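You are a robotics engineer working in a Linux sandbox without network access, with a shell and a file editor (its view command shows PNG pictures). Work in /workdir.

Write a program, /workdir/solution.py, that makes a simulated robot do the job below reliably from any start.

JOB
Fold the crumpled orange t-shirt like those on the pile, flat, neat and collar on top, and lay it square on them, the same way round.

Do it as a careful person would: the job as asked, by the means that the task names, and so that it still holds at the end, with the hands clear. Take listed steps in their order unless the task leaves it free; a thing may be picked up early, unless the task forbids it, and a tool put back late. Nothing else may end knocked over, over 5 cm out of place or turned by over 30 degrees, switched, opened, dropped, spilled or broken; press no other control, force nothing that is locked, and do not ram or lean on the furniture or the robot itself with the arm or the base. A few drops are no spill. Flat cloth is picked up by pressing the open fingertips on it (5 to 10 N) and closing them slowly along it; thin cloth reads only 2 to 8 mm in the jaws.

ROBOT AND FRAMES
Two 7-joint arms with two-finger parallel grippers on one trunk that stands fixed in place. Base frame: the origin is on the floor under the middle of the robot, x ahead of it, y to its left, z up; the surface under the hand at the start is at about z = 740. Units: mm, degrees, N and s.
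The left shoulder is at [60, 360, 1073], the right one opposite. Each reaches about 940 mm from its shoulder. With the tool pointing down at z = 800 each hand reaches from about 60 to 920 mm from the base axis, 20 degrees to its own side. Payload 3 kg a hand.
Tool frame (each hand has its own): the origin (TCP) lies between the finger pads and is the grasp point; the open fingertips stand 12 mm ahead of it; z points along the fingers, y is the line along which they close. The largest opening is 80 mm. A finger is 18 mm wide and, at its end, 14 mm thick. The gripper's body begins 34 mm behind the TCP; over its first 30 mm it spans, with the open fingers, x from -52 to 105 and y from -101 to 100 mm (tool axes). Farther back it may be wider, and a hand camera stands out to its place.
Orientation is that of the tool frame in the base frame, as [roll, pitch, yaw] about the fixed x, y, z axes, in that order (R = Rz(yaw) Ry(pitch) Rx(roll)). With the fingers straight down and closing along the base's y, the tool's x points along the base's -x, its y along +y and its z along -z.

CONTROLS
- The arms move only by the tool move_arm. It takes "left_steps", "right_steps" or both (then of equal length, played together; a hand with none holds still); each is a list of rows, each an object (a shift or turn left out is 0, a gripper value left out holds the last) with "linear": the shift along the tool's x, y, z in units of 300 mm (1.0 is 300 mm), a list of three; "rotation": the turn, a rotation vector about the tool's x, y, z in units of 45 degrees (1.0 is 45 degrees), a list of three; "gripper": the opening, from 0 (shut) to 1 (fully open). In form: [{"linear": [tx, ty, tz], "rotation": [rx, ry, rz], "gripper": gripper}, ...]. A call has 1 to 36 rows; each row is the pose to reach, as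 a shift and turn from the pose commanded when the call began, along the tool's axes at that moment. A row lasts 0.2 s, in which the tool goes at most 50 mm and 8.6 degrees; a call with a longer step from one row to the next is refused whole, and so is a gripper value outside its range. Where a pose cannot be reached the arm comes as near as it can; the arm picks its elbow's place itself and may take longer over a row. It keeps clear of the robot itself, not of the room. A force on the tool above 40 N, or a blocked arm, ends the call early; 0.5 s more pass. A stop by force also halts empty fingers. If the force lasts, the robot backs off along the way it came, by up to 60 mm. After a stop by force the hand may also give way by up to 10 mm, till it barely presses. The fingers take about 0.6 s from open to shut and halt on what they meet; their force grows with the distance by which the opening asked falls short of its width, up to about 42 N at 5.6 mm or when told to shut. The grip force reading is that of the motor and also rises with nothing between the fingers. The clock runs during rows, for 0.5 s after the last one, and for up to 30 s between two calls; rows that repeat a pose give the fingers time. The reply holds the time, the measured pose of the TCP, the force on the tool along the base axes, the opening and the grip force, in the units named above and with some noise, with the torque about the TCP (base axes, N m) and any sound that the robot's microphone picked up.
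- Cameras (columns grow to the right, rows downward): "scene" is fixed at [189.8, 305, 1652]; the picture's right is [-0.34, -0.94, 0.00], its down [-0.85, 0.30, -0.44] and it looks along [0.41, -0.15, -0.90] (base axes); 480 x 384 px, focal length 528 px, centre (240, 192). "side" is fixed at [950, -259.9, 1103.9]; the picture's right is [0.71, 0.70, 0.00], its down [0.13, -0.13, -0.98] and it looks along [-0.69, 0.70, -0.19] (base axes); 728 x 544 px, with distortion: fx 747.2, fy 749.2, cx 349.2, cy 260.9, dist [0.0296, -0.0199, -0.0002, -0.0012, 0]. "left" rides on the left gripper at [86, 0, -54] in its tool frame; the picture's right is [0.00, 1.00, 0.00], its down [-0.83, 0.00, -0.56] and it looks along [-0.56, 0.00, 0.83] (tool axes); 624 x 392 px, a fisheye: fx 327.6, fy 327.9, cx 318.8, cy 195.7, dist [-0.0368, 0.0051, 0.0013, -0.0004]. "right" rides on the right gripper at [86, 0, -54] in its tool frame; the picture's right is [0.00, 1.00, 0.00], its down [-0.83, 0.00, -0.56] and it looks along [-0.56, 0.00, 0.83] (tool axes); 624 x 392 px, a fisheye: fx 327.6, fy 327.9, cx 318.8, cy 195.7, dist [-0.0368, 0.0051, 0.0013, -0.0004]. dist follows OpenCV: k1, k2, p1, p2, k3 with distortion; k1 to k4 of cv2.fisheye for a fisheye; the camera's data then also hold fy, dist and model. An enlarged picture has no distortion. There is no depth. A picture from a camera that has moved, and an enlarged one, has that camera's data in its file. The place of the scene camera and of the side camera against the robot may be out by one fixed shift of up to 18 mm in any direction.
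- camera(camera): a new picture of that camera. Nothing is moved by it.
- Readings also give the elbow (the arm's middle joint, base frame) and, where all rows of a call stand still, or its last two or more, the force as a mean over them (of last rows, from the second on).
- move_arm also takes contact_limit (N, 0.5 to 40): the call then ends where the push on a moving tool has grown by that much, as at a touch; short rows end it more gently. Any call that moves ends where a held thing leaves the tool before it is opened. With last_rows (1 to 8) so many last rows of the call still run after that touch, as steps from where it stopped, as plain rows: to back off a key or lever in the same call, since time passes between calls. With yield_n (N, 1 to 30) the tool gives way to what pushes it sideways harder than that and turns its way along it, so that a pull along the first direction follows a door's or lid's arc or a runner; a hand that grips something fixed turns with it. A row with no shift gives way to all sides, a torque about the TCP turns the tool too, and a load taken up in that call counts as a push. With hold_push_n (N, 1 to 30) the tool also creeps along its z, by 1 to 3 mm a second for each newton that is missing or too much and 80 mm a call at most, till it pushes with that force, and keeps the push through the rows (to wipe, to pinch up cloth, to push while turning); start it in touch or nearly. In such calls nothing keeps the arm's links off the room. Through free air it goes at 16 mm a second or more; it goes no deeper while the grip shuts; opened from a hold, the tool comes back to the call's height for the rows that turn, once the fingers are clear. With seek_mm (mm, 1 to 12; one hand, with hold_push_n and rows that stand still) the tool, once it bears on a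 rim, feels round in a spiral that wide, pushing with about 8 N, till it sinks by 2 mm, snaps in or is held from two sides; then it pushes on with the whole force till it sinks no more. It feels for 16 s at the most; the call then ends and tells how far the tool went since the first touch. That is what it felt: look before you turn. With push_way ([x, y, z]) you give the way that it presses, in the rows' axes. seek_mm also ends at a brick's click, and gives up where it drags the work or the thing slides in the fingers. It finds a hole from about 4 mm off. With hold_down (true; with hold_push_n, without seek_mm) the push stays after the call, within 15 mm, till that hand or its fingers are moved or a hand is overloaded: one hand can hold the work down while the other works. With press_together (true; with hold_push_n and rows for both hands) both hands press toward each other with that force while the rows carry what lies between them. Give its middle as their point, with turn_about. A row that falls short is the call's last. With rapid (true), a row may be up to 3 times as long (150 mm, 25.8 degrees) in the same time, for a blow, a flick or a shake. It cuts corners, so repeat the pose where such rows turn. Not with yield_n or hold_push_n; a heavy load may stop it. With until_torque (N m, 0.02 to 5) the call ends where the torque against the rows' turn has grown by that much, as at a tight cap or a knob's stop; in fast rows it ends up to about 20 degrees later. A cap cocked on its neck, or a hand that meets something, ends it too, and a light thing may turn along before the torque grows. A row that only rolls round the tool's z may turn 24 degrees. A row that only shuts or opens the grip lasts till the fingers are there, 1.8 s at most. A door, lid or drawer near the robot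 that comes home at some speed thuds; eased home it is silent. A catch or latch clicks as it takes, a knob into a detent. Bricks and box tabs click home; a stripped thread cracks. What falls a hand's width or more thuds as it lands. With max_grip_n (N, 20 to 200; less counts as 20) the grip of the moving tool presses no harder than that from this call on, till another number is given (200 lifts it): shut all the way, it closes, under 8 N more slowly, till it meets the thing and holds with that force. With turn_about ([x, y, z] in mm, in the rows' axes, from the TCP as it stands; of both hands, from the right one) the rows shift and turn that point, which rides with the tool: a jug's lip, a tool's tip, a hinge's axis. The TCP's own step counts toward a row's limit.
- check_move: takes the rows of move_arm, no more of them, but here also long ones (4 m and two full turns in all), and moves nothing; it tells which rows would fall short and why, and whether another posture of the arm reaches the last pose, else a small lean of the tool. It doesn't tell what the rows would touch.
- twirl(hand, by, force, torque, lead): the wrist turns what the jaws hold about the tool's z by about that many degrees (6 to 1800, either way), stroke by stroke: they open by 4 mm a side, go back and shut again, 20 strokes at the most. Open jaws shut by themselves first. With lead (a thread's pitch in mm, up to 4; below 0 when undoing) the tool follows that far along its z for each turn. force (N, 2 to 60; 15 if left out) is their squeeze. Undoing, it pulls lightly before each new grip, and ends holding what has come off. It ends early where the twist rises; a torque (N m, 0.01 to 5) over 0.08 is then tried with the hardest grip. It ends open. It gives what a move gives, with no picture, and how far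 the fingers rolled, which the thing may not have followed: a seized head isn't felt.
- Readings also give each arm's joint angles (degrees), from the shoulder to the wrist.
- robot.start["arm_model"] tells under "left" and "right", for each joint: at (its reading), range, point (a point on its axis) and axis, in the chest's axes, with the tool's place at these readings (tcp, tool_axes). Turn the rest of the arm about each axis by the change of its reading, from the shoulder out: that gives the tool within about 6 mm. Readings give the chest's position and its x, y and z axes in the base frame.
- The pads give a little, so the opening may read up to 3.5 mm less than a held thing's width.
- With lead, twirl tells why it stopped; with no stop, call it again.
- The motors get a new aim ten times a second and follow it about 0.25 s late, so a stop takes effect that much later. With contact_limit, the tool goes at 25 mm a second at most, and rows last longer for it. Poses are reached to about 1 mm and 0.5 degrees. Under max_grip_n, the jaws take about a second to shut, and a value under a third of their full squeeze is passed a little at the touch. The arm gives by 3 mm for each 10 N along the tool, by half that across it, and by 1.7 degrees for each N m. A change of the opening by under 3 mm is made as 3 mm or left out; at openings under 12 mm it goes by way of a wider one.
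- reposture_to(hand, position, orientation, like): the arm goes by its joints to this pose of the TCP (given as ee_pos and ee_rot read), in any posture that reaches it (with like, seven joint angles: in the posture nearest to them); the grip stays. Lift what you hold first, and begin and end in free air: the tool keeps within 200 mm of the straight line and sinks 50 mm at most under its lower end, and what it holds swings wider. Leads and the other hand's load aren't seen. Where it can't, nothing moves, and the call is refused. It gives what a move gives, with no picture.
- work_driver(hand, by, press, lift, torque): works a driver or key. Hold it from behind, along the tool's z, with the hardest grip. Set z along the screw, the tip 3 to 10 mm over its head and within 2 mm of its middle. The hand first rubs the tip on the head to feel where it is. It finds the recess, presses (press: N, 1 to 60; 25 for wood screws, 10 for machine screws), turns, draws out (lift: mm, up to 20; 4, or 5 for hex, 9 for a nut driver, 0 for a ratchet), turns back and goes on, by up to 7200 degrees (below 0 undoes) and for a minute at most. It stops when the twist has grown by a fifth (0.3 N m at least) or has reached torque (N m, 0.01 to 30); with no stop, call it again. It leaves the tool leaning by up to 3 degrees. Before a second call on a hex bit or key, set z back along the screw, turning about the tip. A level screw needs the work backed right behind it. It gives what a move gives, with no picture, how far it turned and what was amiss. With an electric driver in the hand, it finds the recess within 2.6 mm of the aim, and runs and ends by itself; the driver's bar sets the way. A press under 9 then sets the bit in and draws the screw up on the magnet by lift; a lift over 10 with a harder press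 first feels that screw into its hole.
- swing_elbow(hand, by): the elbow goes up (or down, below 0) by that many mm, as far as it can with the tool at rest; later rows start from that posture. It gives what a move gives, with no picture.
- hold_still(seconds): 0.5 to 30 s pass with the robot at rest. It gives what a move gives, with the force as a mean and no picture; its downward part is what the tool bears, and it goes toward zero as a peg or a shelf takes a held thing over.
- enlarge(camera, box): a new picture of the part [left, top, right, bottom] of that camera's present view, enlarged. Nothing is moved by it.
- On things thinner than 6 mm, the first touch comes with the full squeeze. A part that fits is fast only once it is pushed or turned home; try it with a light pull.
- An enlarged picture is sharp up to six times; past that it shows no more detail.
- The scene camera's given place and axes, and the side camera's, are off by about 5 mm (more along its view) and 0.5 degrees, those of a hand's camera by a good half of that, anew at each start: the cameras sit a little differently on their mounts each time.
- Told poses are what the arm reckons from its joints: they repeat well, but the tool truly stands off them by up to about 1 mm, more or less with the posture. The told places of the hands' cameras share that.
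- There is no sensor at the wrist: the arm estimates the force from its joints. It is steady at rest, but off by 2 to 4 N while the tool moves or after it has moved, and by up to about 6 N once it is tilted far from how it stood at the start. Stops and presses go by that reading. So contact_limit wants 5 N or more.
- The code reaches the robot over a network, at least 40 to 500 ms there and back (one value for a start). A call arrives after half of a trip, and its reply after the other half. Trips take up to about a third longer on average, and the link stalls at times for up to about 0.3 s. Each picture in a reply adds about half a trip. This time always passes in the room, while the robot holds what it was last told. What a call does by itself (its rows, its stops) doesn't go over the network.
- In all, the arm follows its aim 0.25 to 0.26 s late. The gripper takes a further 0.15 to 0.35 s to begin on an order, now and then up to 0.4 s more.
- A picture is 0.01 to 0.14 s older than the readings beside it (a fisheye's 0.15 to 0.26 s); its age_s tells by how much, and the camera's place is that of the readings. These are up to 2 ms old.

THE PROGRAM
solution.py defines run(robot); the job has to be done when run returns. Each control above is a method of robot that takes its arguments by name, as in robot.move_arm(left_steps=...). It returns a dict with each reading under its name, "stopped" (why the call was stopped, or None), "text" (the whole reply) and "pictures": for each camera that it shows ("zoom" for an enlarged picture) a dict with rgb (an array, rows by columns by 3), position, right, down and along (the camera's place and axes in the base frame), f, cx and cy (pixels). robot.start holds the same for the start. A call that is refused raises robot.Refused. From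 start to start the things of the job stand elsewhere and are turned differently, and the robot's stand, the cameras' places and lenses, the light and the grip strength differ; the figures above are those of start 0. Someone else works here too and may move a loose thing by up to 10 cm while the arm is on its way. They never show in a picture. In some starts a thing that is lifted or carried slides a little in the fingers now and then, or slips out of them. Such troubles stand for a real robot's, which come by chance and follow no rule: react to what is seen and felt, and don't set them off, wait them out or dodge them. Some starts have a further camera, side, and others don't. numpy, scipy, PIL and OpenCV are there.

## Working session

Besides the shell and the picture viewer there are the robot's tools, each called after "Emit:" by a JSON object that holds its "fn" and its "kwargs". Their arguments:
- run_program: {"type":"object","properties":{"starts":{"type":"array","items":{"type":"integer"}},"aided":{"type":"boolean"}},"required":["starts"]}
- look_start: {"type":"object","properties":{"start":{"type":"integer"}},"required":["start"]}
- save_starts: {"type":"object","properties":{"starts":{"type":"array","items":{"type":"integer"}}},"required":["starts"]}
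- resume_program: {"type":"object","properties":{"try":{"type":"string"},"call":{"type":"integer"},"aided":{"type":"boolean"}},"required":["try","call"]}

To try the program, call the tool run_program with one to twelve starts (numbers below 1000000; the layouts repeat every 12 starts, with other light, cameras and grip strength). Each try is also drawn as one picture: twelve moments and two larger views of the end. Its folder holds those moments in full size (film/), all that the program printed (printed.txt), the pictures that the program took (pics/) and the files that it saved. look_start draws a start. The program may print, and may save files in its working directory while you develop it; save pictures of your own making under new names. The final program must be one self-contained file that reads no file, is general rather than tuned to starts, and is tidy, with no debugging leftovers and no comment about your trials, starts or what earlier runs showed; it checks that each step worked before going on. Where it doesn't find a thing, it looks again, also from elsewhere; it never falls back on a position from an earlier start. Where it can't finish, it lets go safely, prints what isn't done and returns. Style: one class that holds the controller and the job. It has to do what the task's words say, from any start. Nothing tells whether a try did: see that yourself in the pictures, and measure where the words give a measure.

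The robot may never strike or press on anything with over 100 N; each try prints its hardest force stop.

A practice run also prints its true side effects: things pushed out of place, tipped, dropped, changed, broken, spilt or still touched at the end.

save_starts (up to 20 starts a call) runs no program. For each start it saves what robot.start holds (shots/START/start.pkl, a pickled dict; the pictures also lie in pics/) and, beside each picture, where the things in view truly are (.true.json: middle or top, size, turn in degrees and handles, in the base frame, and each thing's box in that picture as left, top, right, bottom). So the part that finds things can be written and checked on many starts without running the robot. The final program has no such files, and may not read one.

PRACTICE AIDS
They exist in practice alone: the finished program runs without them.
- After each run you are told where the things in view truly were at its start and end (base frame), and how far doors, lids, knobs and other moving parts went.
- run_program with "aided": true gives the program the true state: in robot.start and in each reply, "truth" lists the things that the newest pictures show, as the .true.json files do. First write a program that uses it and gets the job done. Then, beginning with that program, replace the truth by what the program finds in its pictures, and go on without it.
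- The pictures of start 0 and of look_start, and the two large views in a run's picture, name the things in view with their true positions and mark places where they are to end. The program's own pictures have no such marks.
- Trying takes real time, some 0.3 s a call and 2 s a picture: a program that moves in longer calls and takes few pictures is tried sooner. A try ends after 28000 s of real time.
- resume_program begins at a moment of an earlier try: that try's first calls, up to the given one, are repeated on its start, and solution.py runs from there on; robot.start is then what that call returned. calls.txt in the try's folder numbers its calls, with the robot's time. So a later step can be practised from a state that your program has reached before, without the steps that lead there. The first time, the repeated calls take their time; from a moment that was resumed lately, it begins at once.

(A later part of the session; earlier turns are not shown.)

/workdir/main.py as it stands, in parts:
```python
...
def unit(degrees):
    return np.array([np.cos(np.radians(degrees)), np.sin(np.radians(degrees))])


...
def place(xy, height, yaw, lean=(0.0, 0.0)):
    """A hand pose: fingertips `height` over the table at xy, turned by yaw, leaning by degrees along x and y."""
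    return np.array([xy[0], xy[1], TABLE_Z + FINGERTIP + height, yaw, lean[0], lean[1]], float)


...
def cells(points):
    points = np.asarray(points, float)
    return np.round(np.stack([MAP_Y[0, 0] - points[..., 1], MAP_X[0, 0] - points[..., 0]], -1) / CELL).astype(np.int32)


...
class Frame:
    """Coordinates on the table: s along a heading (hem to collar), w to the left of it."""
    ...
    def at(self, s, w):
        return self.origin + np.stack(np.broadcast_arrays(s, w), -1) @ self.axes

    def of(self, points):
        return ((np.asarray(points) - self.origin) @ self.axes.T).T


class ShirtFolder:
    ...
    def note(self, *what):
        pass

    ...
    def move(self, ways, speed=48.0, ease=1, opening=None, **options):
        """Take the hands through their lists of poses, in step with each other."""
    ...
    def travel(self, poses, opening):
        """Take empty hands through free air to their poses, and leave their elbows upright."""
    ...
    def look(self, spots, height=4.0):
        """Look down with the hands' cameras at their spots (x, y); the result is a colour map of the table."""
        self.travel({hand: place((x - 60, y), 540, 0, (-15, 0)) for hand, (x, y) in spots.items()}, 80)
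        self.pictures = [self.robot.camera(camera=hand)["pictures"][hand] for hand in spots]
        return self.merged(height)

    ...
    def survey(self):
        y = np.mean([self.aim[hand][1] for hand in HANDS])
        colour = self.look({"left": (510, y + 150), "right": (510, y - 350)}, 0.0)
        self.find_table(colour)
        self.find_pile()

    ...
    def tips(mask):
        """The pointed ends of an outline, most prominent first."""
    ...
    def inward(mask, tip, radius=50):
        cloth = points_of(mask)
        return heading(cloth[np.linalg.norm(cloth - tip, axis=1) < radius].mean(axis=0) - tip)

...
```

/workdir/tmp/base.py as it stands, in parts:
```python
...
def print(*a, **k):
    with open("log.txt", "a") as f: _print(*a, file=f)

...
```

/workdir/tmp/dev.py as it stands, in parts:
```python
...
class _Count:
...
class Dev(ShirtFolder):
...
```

Emit:
{"fn": "resume_program", "kwargs": {"try": "014_start1", "call": 1}}

```text
start 1: the program crashed; ended at 38 s after 15 calls; force stops 0; side effects: none; picture: runs/017_start1/film.png
truly, at the start (base frame, mm): orange t-shirt middle [540.0, -131.0, 768.0], its own corners (two of the hem, then the upper outer ends) [[470.0, -351.0, 745.0], [355.0, 77.0, 742.0], [649.0, -94.0, 745.0], [627.0, -167.0, 741.0]], the middle of its top edge [602.0, -103.0, 779.0], 27% lying open; folded orange t-shirt middle [530.0, -544.0, 769.0], turned -89.0 degrees; folded orange t-shirt middle [536.0, -552.0, 749.0], turned -91.0 degrees
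truly, at the end (base frame, mm): orange t-shirt middle [540.0, -131.0, 768.0], its own corners (two of the hem, then the upper outer ends) [[470.0, -351.0, 745.0], [355.0, 77.0, 742.0], [649.0, -94.0, 745.0], [627.0, -167.0, 741.0]], the middle of its top edge [602.0, -103.0, 779.0], 27% lying open
[519.0, -671.4, 778.3] [-0.3, 0.5, 0.4] None [ 518.2 -545.2]
[678.5, -643.5, 777.3] [-0.1, 1.2, 1.1] None
[358.6, -649.5, 778.6] [1.1, -0.3, -2.6] None
Traceback (most recent call last):
  File "solution.py", line 655, in run
    raise RuntimeError("probe only")
RuntimeError: probe only
```

```bash
cd /workdir && python - <<'EOF'
import json,glob
for f in sorted(glob.glob('shots/1/pics/*.true.json'))[:2]: print(f, json.load(open(f)))
EOF
cat main.py tmp/dev.py > solution.py && cat >> solution.py <<'EOF'

def run(robot):
    f = Dev(_Count(robot))
    f.survey()
    p = Frame((530, -544), 1.0)
    for a, b, yaw, h in (((0, -180), (0, -90), 0, 26), ((240, 0), (120, 0), 90, 26), ((-240, 0), (-120, 0), 90, 26), ((0, 180), (0, 90), 0, 26), ((0, -190), (0, -100), 0, 8)):
        f.travel({"right": place(p.at(*a), 120, yaw)}, 0)
        f.move({"right": [place(p.at(*a), h, yaw)]}, 30)
        f.move({"right": [place(p.at(*b), h, yaw)]}, 3, contact_limit=6)
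        print(p.of(f.state["right_ee_pos"][:2]).round(), f.state["right_contact_force"], f.state["stopped"])
        f.note("snap")
        f.move({"right": [place(p.at(*a), h, yaw), place(p.at(*a), 120, yaw)]}, 30)
    f.look({"right": p.origin})
    raise RuntimeError("probe only")
EOF
```

```text
shots/1/pics/000_left.true.json {'time_s': 0.0, 'things': [{'name': 'orange t-shirt', 'centre': [540.0, -131.0, 768.0], 'corners': [[685.0, -177.0, 779.0], [633.0, 3.0, 749.0], [355.0, 77.0, 742.0], [407.0, -330.0, 752.0]], 'top_z': 848.0, 'own_corners': [[470.0, -351.0, 745.0], [355.0, 77.0, 742.0], [649.0, -94.0, 745.0], [627.0, -167.0, 741.0]], 'lies_open': 0.27, 'neck': [602.0, -103.0, 779.0], 'box': [-11, -95, 256, 177]}, {'name': 'folded orange t-shirt', 'centre': [530.0, -544.0, 769.0], 'size': [286.0, 372.0, 20.0], 'yaw': -89.0, 'tilt': 0, 'foot_top_z': [760.0, 779.0], 'box': [-39, -25, 67, 182]}, {'name': 'folded orange t-shirt', 'centre': [536.0, -552.0, 749.0], 'size': [286.0, 372.0, 20.0], 'yaw': -91.0, 'tilt': 0, 'foot_top_z': [736.0, 762.0], 'box': [-39, -39, 75, 177]}]}
shots/1/pics/000_right.true.json {'time_s': 0.0, 'things': [{'name': 'orange t-shirt', 'centre': [540.0, -131.0, 768.0], 'corners': [[685.0, -177.0, 779.0], [633.0, 3.0, 749.0], [355.0, 77.0, 742.0], [407.0, -330.0, 752.0]], 'top_z': 848.0, 'own_corners': [[470.0, -351.0, 745.0], [355.0, 77.0, 742.0], [649.0, -94.0, 745.0], [627.0, -167.0, 741.0]], 'lies_open': 0.27, 'neck': [602.0, -103.0, 779.0], 'box': [310, -84, 650, 209]}, {'name': 'folded orange t-shirt', 'centre': [530.0, -544.0, 769.0], 'size': [286.0, 372.0, 20.0], 'yaw': -89.0, 'tilt': 0, 'foot_top_z': [760.0, 779.0], 'box': [5, -89, 283, 210]}, {'name': 'folded orange t-shirt', 'centre': [536.0, -552.0, 749.0], 'size': [286.0, 372.0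, 20.0], 'yaw': -91.0, 'tilt': 0, 'foot_top_z': [736.0, 762.0], 'box': [25, -88, 267, 72]}]}
```

Emit:
{"fn": "resume_program", "kwargs": {"try": "014_start1", "call": 1}}

```text
start 1: the program crashed; ended at 69 s after 31 calls; force stops 3, the hardest at 40 N; side effects: shirt pile was pushed out of place; shirt pile was pushed out of place; picture: runs/018_start1/film.png
truly, at the start (base frame, mm): orange t-shirt middle [540.0, -131.0, 768.0], its own corners (two of the hem, then the upper outer ends) [[470.0, -351.0, 745.0], [355.0, 77.0, 742.0], [649.0, -94.0, 745.0], [627.0, -167.0, 741.0]], the middle of its top edge [602.0, -103.0, 779.0], 27% lying open; folded orange t-shirt middle [530.0, -544.0, 769.0], turned -89.0 degrees; folded orange t-shirt middle [536.0, -552.0, 749.0], turned -91.0 degrees
truly, at the end (base frame, mm): orange t-shirt middle [540.0, -131.0, 768.0], its own corners (two of the hem, then the upper outer ends) [[471.0, -349.0, 745.0], [355.0, 77.0, 742.0], [649.0, -94.0, 745.0], [627.0, -167.0, 741.0]], the middle of its top edge [602.0, -103.0, 779.0], 27% lying open
[ -2. -91.] [-0.1, -0.1, 0.7] None
[118.  -1.] [-1.4, 0.3, 1.1] None
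[-188.   -1.] [1.4, -2.2, 4.1] stopped in row 20 (right hand): the force on the tool changed by as much as was asked; the commanded pose now lies on the row's line, as far along as the tool got
[ -0. 166.] [0.0, -0.5, 3.5] stopped in row 7 (right hand): the force on the tool changed by as much as was asked; the commanded pose now lies on the row's line, as far along as the tool got
[  -1. -100.] [2.1, 0.8, 0.1] None
Traceback (most recent call last):
  File "solution.py", line 652, in run
    raise RuntimeError("probe only")
RuntimeError: probe only
```

View /workdir/runs/018_start1/film.png

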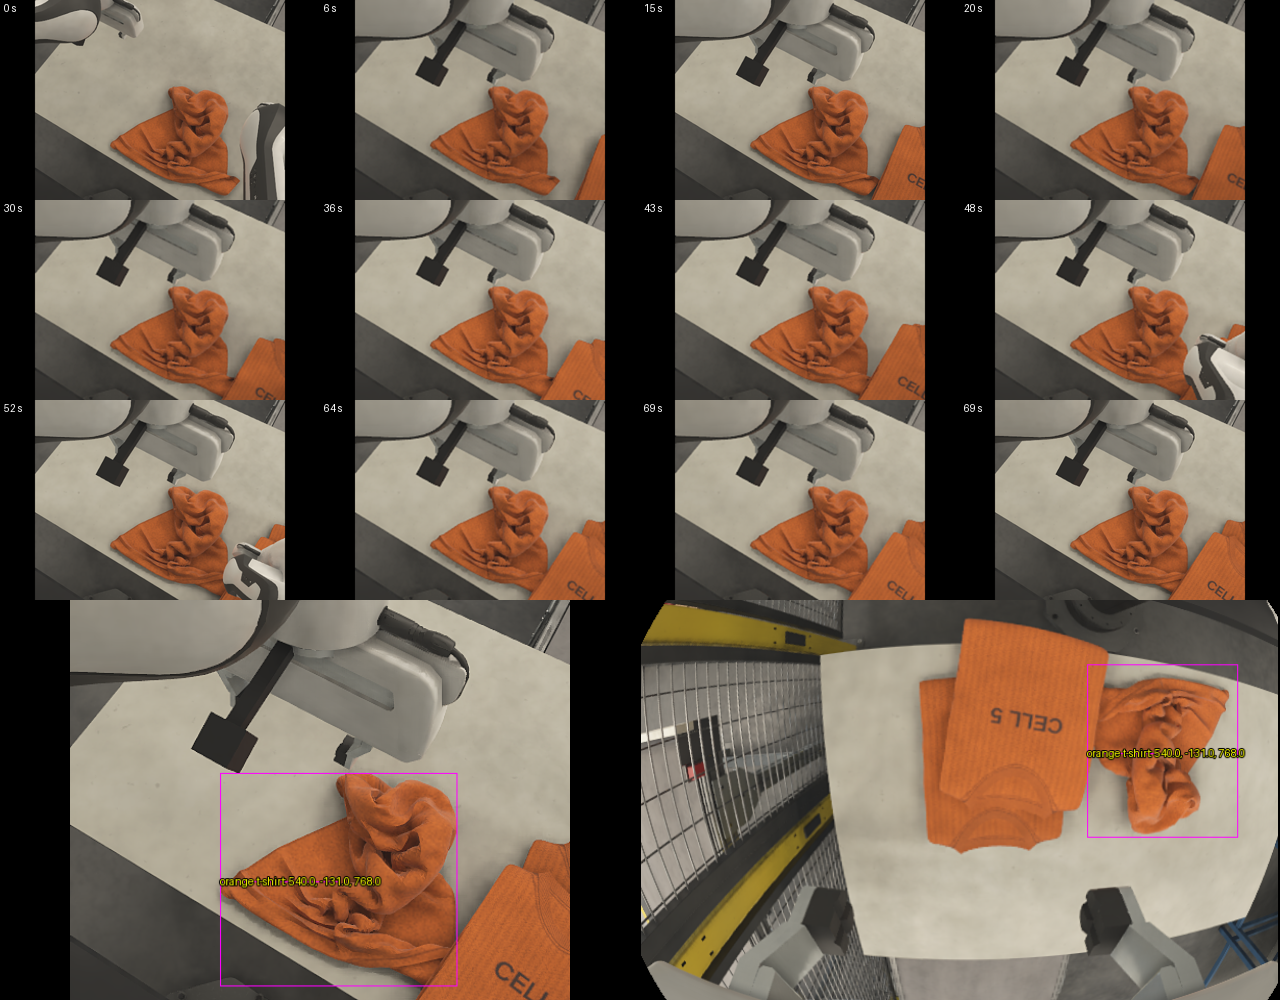

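```bash
cd /workdir && cut -c1-260 runs/018_start1/log.txt | sed 's/l\[[^r]*r\[/r[/'
```

```text
  #1 t=3.1 (1) r[450,-542,1293] F[-1,0,1] o80.1 j[-13,96,109,-21]
table 320.0 470.0 -826.0
pile [ 518.2 -545.2] 1.2 (353.1509704589844, 282.5126037597656)
  #4 t=6.4 (6) r[532,-725,872] F[1,0,0] o0.0 j[-18,117,40,-46]
  #5 t=8.0 (7) r[531,-725,778] F[0,2,0] o0.0 j[-14,115,30,-49]
  #6 t=14.8 (16) r[530,-635,778] F[0,0,1] o0.0 j[-13,126,24,-42]
  snap 7
  #8 t=17.0 (20) r[532,-725,872] F[0,2,0] o0.0 j[-19,117,40,-46]
  #9 t=20.2 (23) r[768,-540,870] F[-1,-1,1] o0.0 j[3,80,54,-103]
  #10 t=21.8 (24) r[768,-541,776] F[-1,1,2] o0.0 j[3,78,47,-102]
  #11 t=29.7 (60) r[660,-543,777] F[-2,2,2] o0.0 j[2,108,32,-105]
  #12 t=31.1 (68) r[648,-543,777] F[-1,0,1] o0.0 j[2,111,31,-106]
  snap 13
  #14 t=33.5 (70) r[768,-540,870] F[-1,0,1] o0.0 j[3,80,54,-103]
  #15 t=36.4 (71) r[288,-548,873] F[0,-1,0] o0.0 j[-7,164,43,-128]
  #16 t=38.1 (76) r[287,-550,783] F[-1,0,4] o0.0 j[-7,164,21,-131] !! ['stopped in row 4 (right hand): the force on the tool passed its limit at 40 N (the readings are from after the stop); the commanded pose is n
  #17 t=42.8 (87) r[342,-548,781] F[1,-2,4] o0.0 j[-3,160,16,-128]
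  snap 18
  #19 t=45.0 (95) r[290,-548,871] F[-1,0,0] o0.0 j[-7,164,44,-128]
  #20 t=48.2 (96) r[526,-363,870] F[-1,1,1] o0.0 j[13,144,29,2]
  #21 t=49.8 (100) r[527,-362,790] F[0,1,1] o0.0 j[9,142,18,8] !! ['stopped in row 4 (right hand): the force on the tool passed its limit at 40 N (the readings are from after the stop); the commanded pose is now 
  #22 t=51.8 (111) r[527,-378,789] F[0,0,4] o0.0 j[9,142,18,6]
  snap 23
  #24 t=52.9 (117) r[527,-376,789] F[-2,4,4] o0.3 j[9,142,18,6] !! ['stopped in row 2 (right hand): the force on the tool passed its limit at 40 N (the readings are from after the stop); the commanded pose is now 
  #25 t=55.3 (120) r[532,-734,872] F[-1,2,1] o0.0 j[4,116,40,-37]
  #26 t=56.8 (121) r[532,-734,760] F[-1,1,2] o0.0 j[3,113,28,-36]
  #27 t=63.7 (134) r[531,-644,759] F[2,1,0] o0.0 j[2,125,22,-28]
  snap 28
  #29 t=66.1 (136) r[532,-734,871] F[0,2,1] o0.0 j[5,116,39,-36]
  #30 t=68.8 (138) r[468,-543,1291] F[0,-1,-2] o79.4 j[10,94,108,-23]
```

```bash
cd /workdir
python tmp/grid.py 014 0,6,8,9,11 2,3,4,5 0.9 400 320
```

```text
(no output)
```

View /workdir/tmp/c.png

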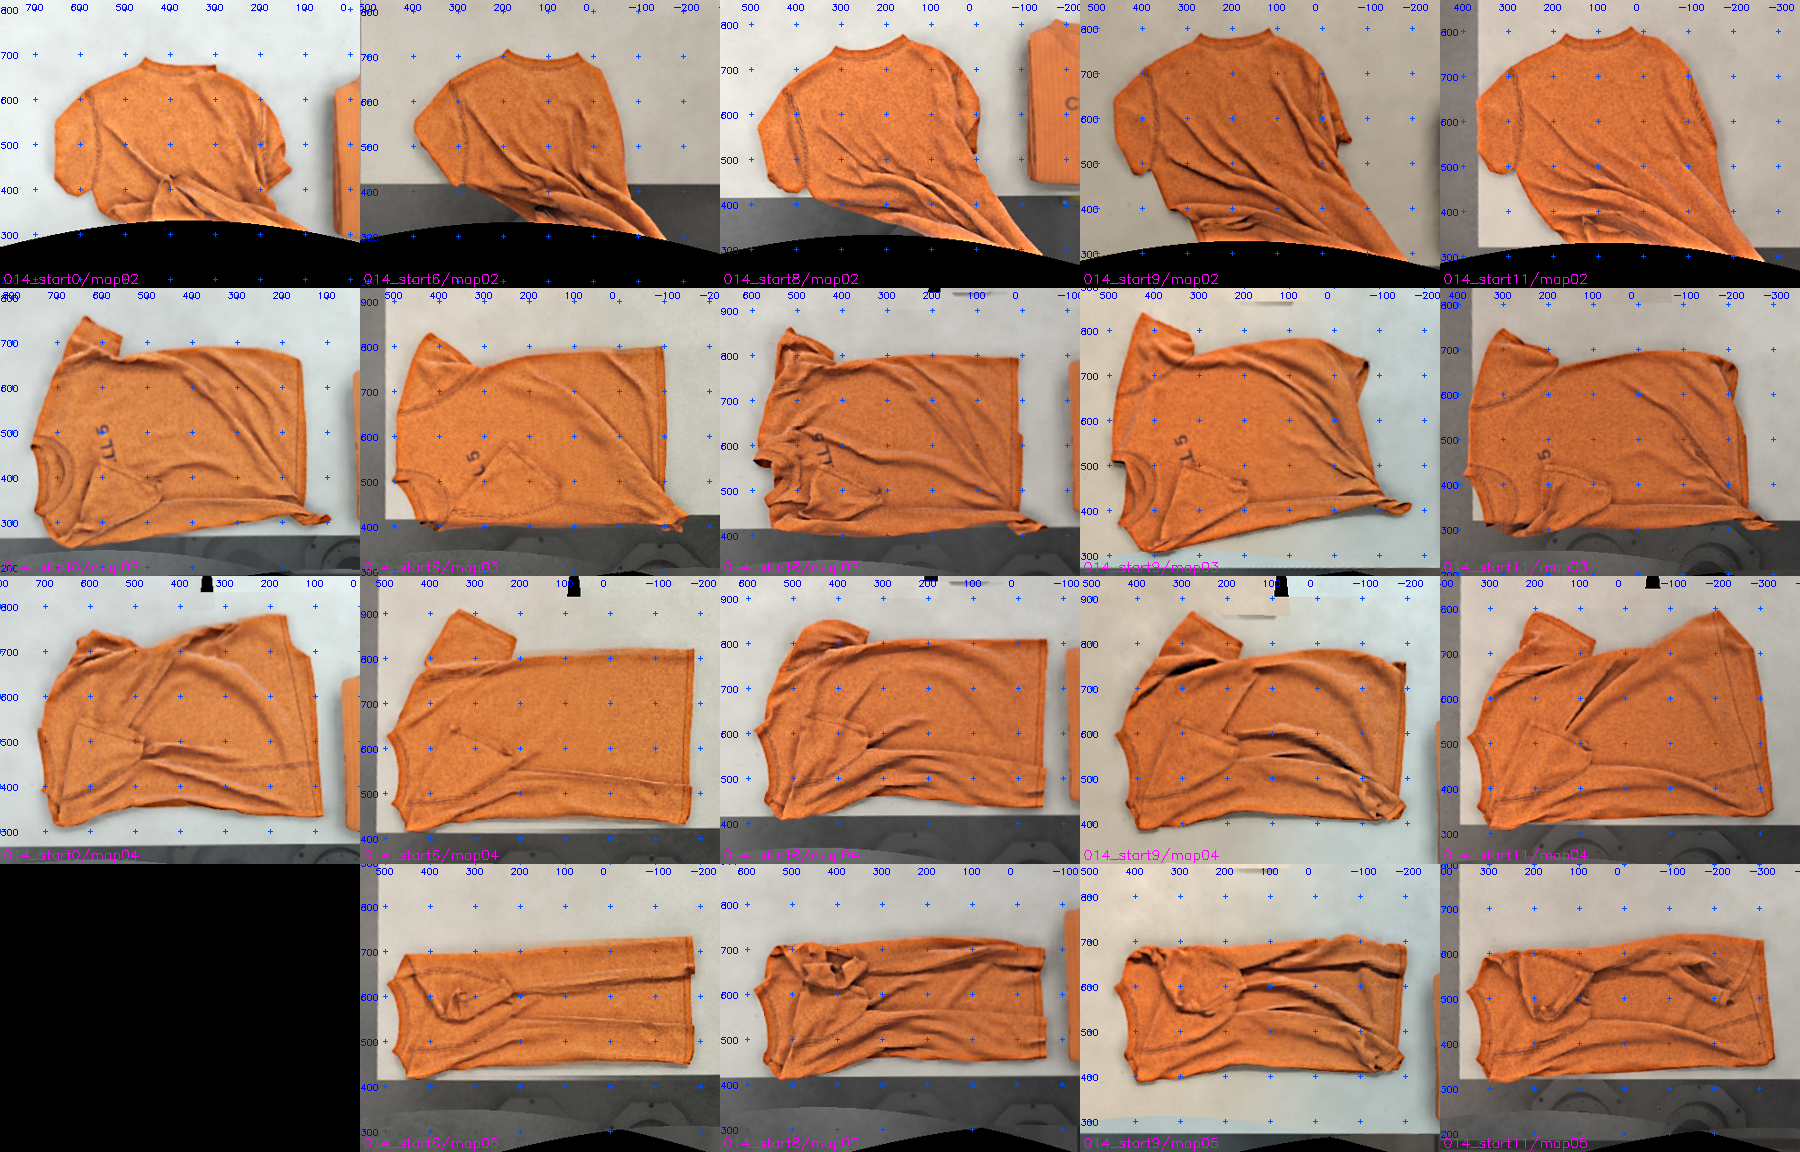

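```bash
cd /workdir && for s in 0 1 2 3 4 6 8 9 11; do echo -n "$s: "; grep -m1 '^spots' runs/014_start$s/log.txt | tr '\n' ' '; grep 'near fold' runs/014_start$s/log.txt; done
cat > tmp/tip.py <<'EOF'
import sys, cv2, numpy as np
sys.path.insert(0,'.')
from main import *
T=[]
for s in (1,2,3,6):
    a=cv2.imread(f'runs/014_start{s}/map01.png',-1); m=a[...,3]==255
    tip=sorted(ShirtFolder.tips(m)[:2],key=lambda t:t[1])[0]; inw=ShirtFolder.inward(m,tip)
    c,r=cells(tip+40*unit(inw)); Z=5
    im=cv2.resize(a[r-45:r+45,c-45:c+45,:3],None,fx=Z,fy=Z,interpolation=cv2.INTER_CUBIC)
    for d in (0,9,32,55):
        p=(cells(tip+d*unit(inw))-[c-45,r-45])*Z; cv2.circle(im,tuple(int(v) for v in p),3,(255,0,0),-1)
    T.append(im)
cv2.imwrite('tmp/c.png',np.hstack(T))
EOF
python tmp/tip.py
```

```text
0: spots [555.7 708.6] [589.7 179.9] 529.8 near fold [158. 154. 148. 142. 128. 118. 112. 110. 106. 110. 119. 136.]
1: spots [612.5 462.5] [ 657.2 -109.9] 574.1 near fold [124. 112. 116. 111. 107. 104. 104. 103. 107. 115. 123. 135.]
2: spots [620.5 484.5] [679.7 -75.9] 563.5 near fold [135. 127. 122. 117. 110. 104.  99.  96.  98. 109. 122. 132.]
3: spots [649.1 451.4] [709.8 -68.7] 523.7 near fold [153. 145. 146. 141. 135. 130. 127. 135. 134. 138. 145. 144.]
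4: spots [561.4 469.4] [718.7 -61. ] 553.3 near fold [129. 121. 116. 113. 110. 108. 107. 106. 110. 115. 120. 136.]
6: spots [588.7 473.8] [703.3 -78.7] 564.3 near fold [141. 131. 128. 121. 115. 116. 115. 111. 110. 114. 115. 130.]
8: spots [651.5 555.4] [704.1  34. ] 524.1 near fold [137. 153. 144. 136. 123. 114. 101.  93.  96. 113. 120. 125.]
9: spots [585.7 469.9] [688.8 -32.6] 513.0 near fold [128. 142. 138. 132. 124. 114. 108. 100. 106. 114. 122. 122.]
11: spots [504.1 356.7] [ 605.2 -189.5] 555.5 near fold [156. 151. 140. 136. 133. 130. 129. 125. 122. 121. 116. 129.]
```

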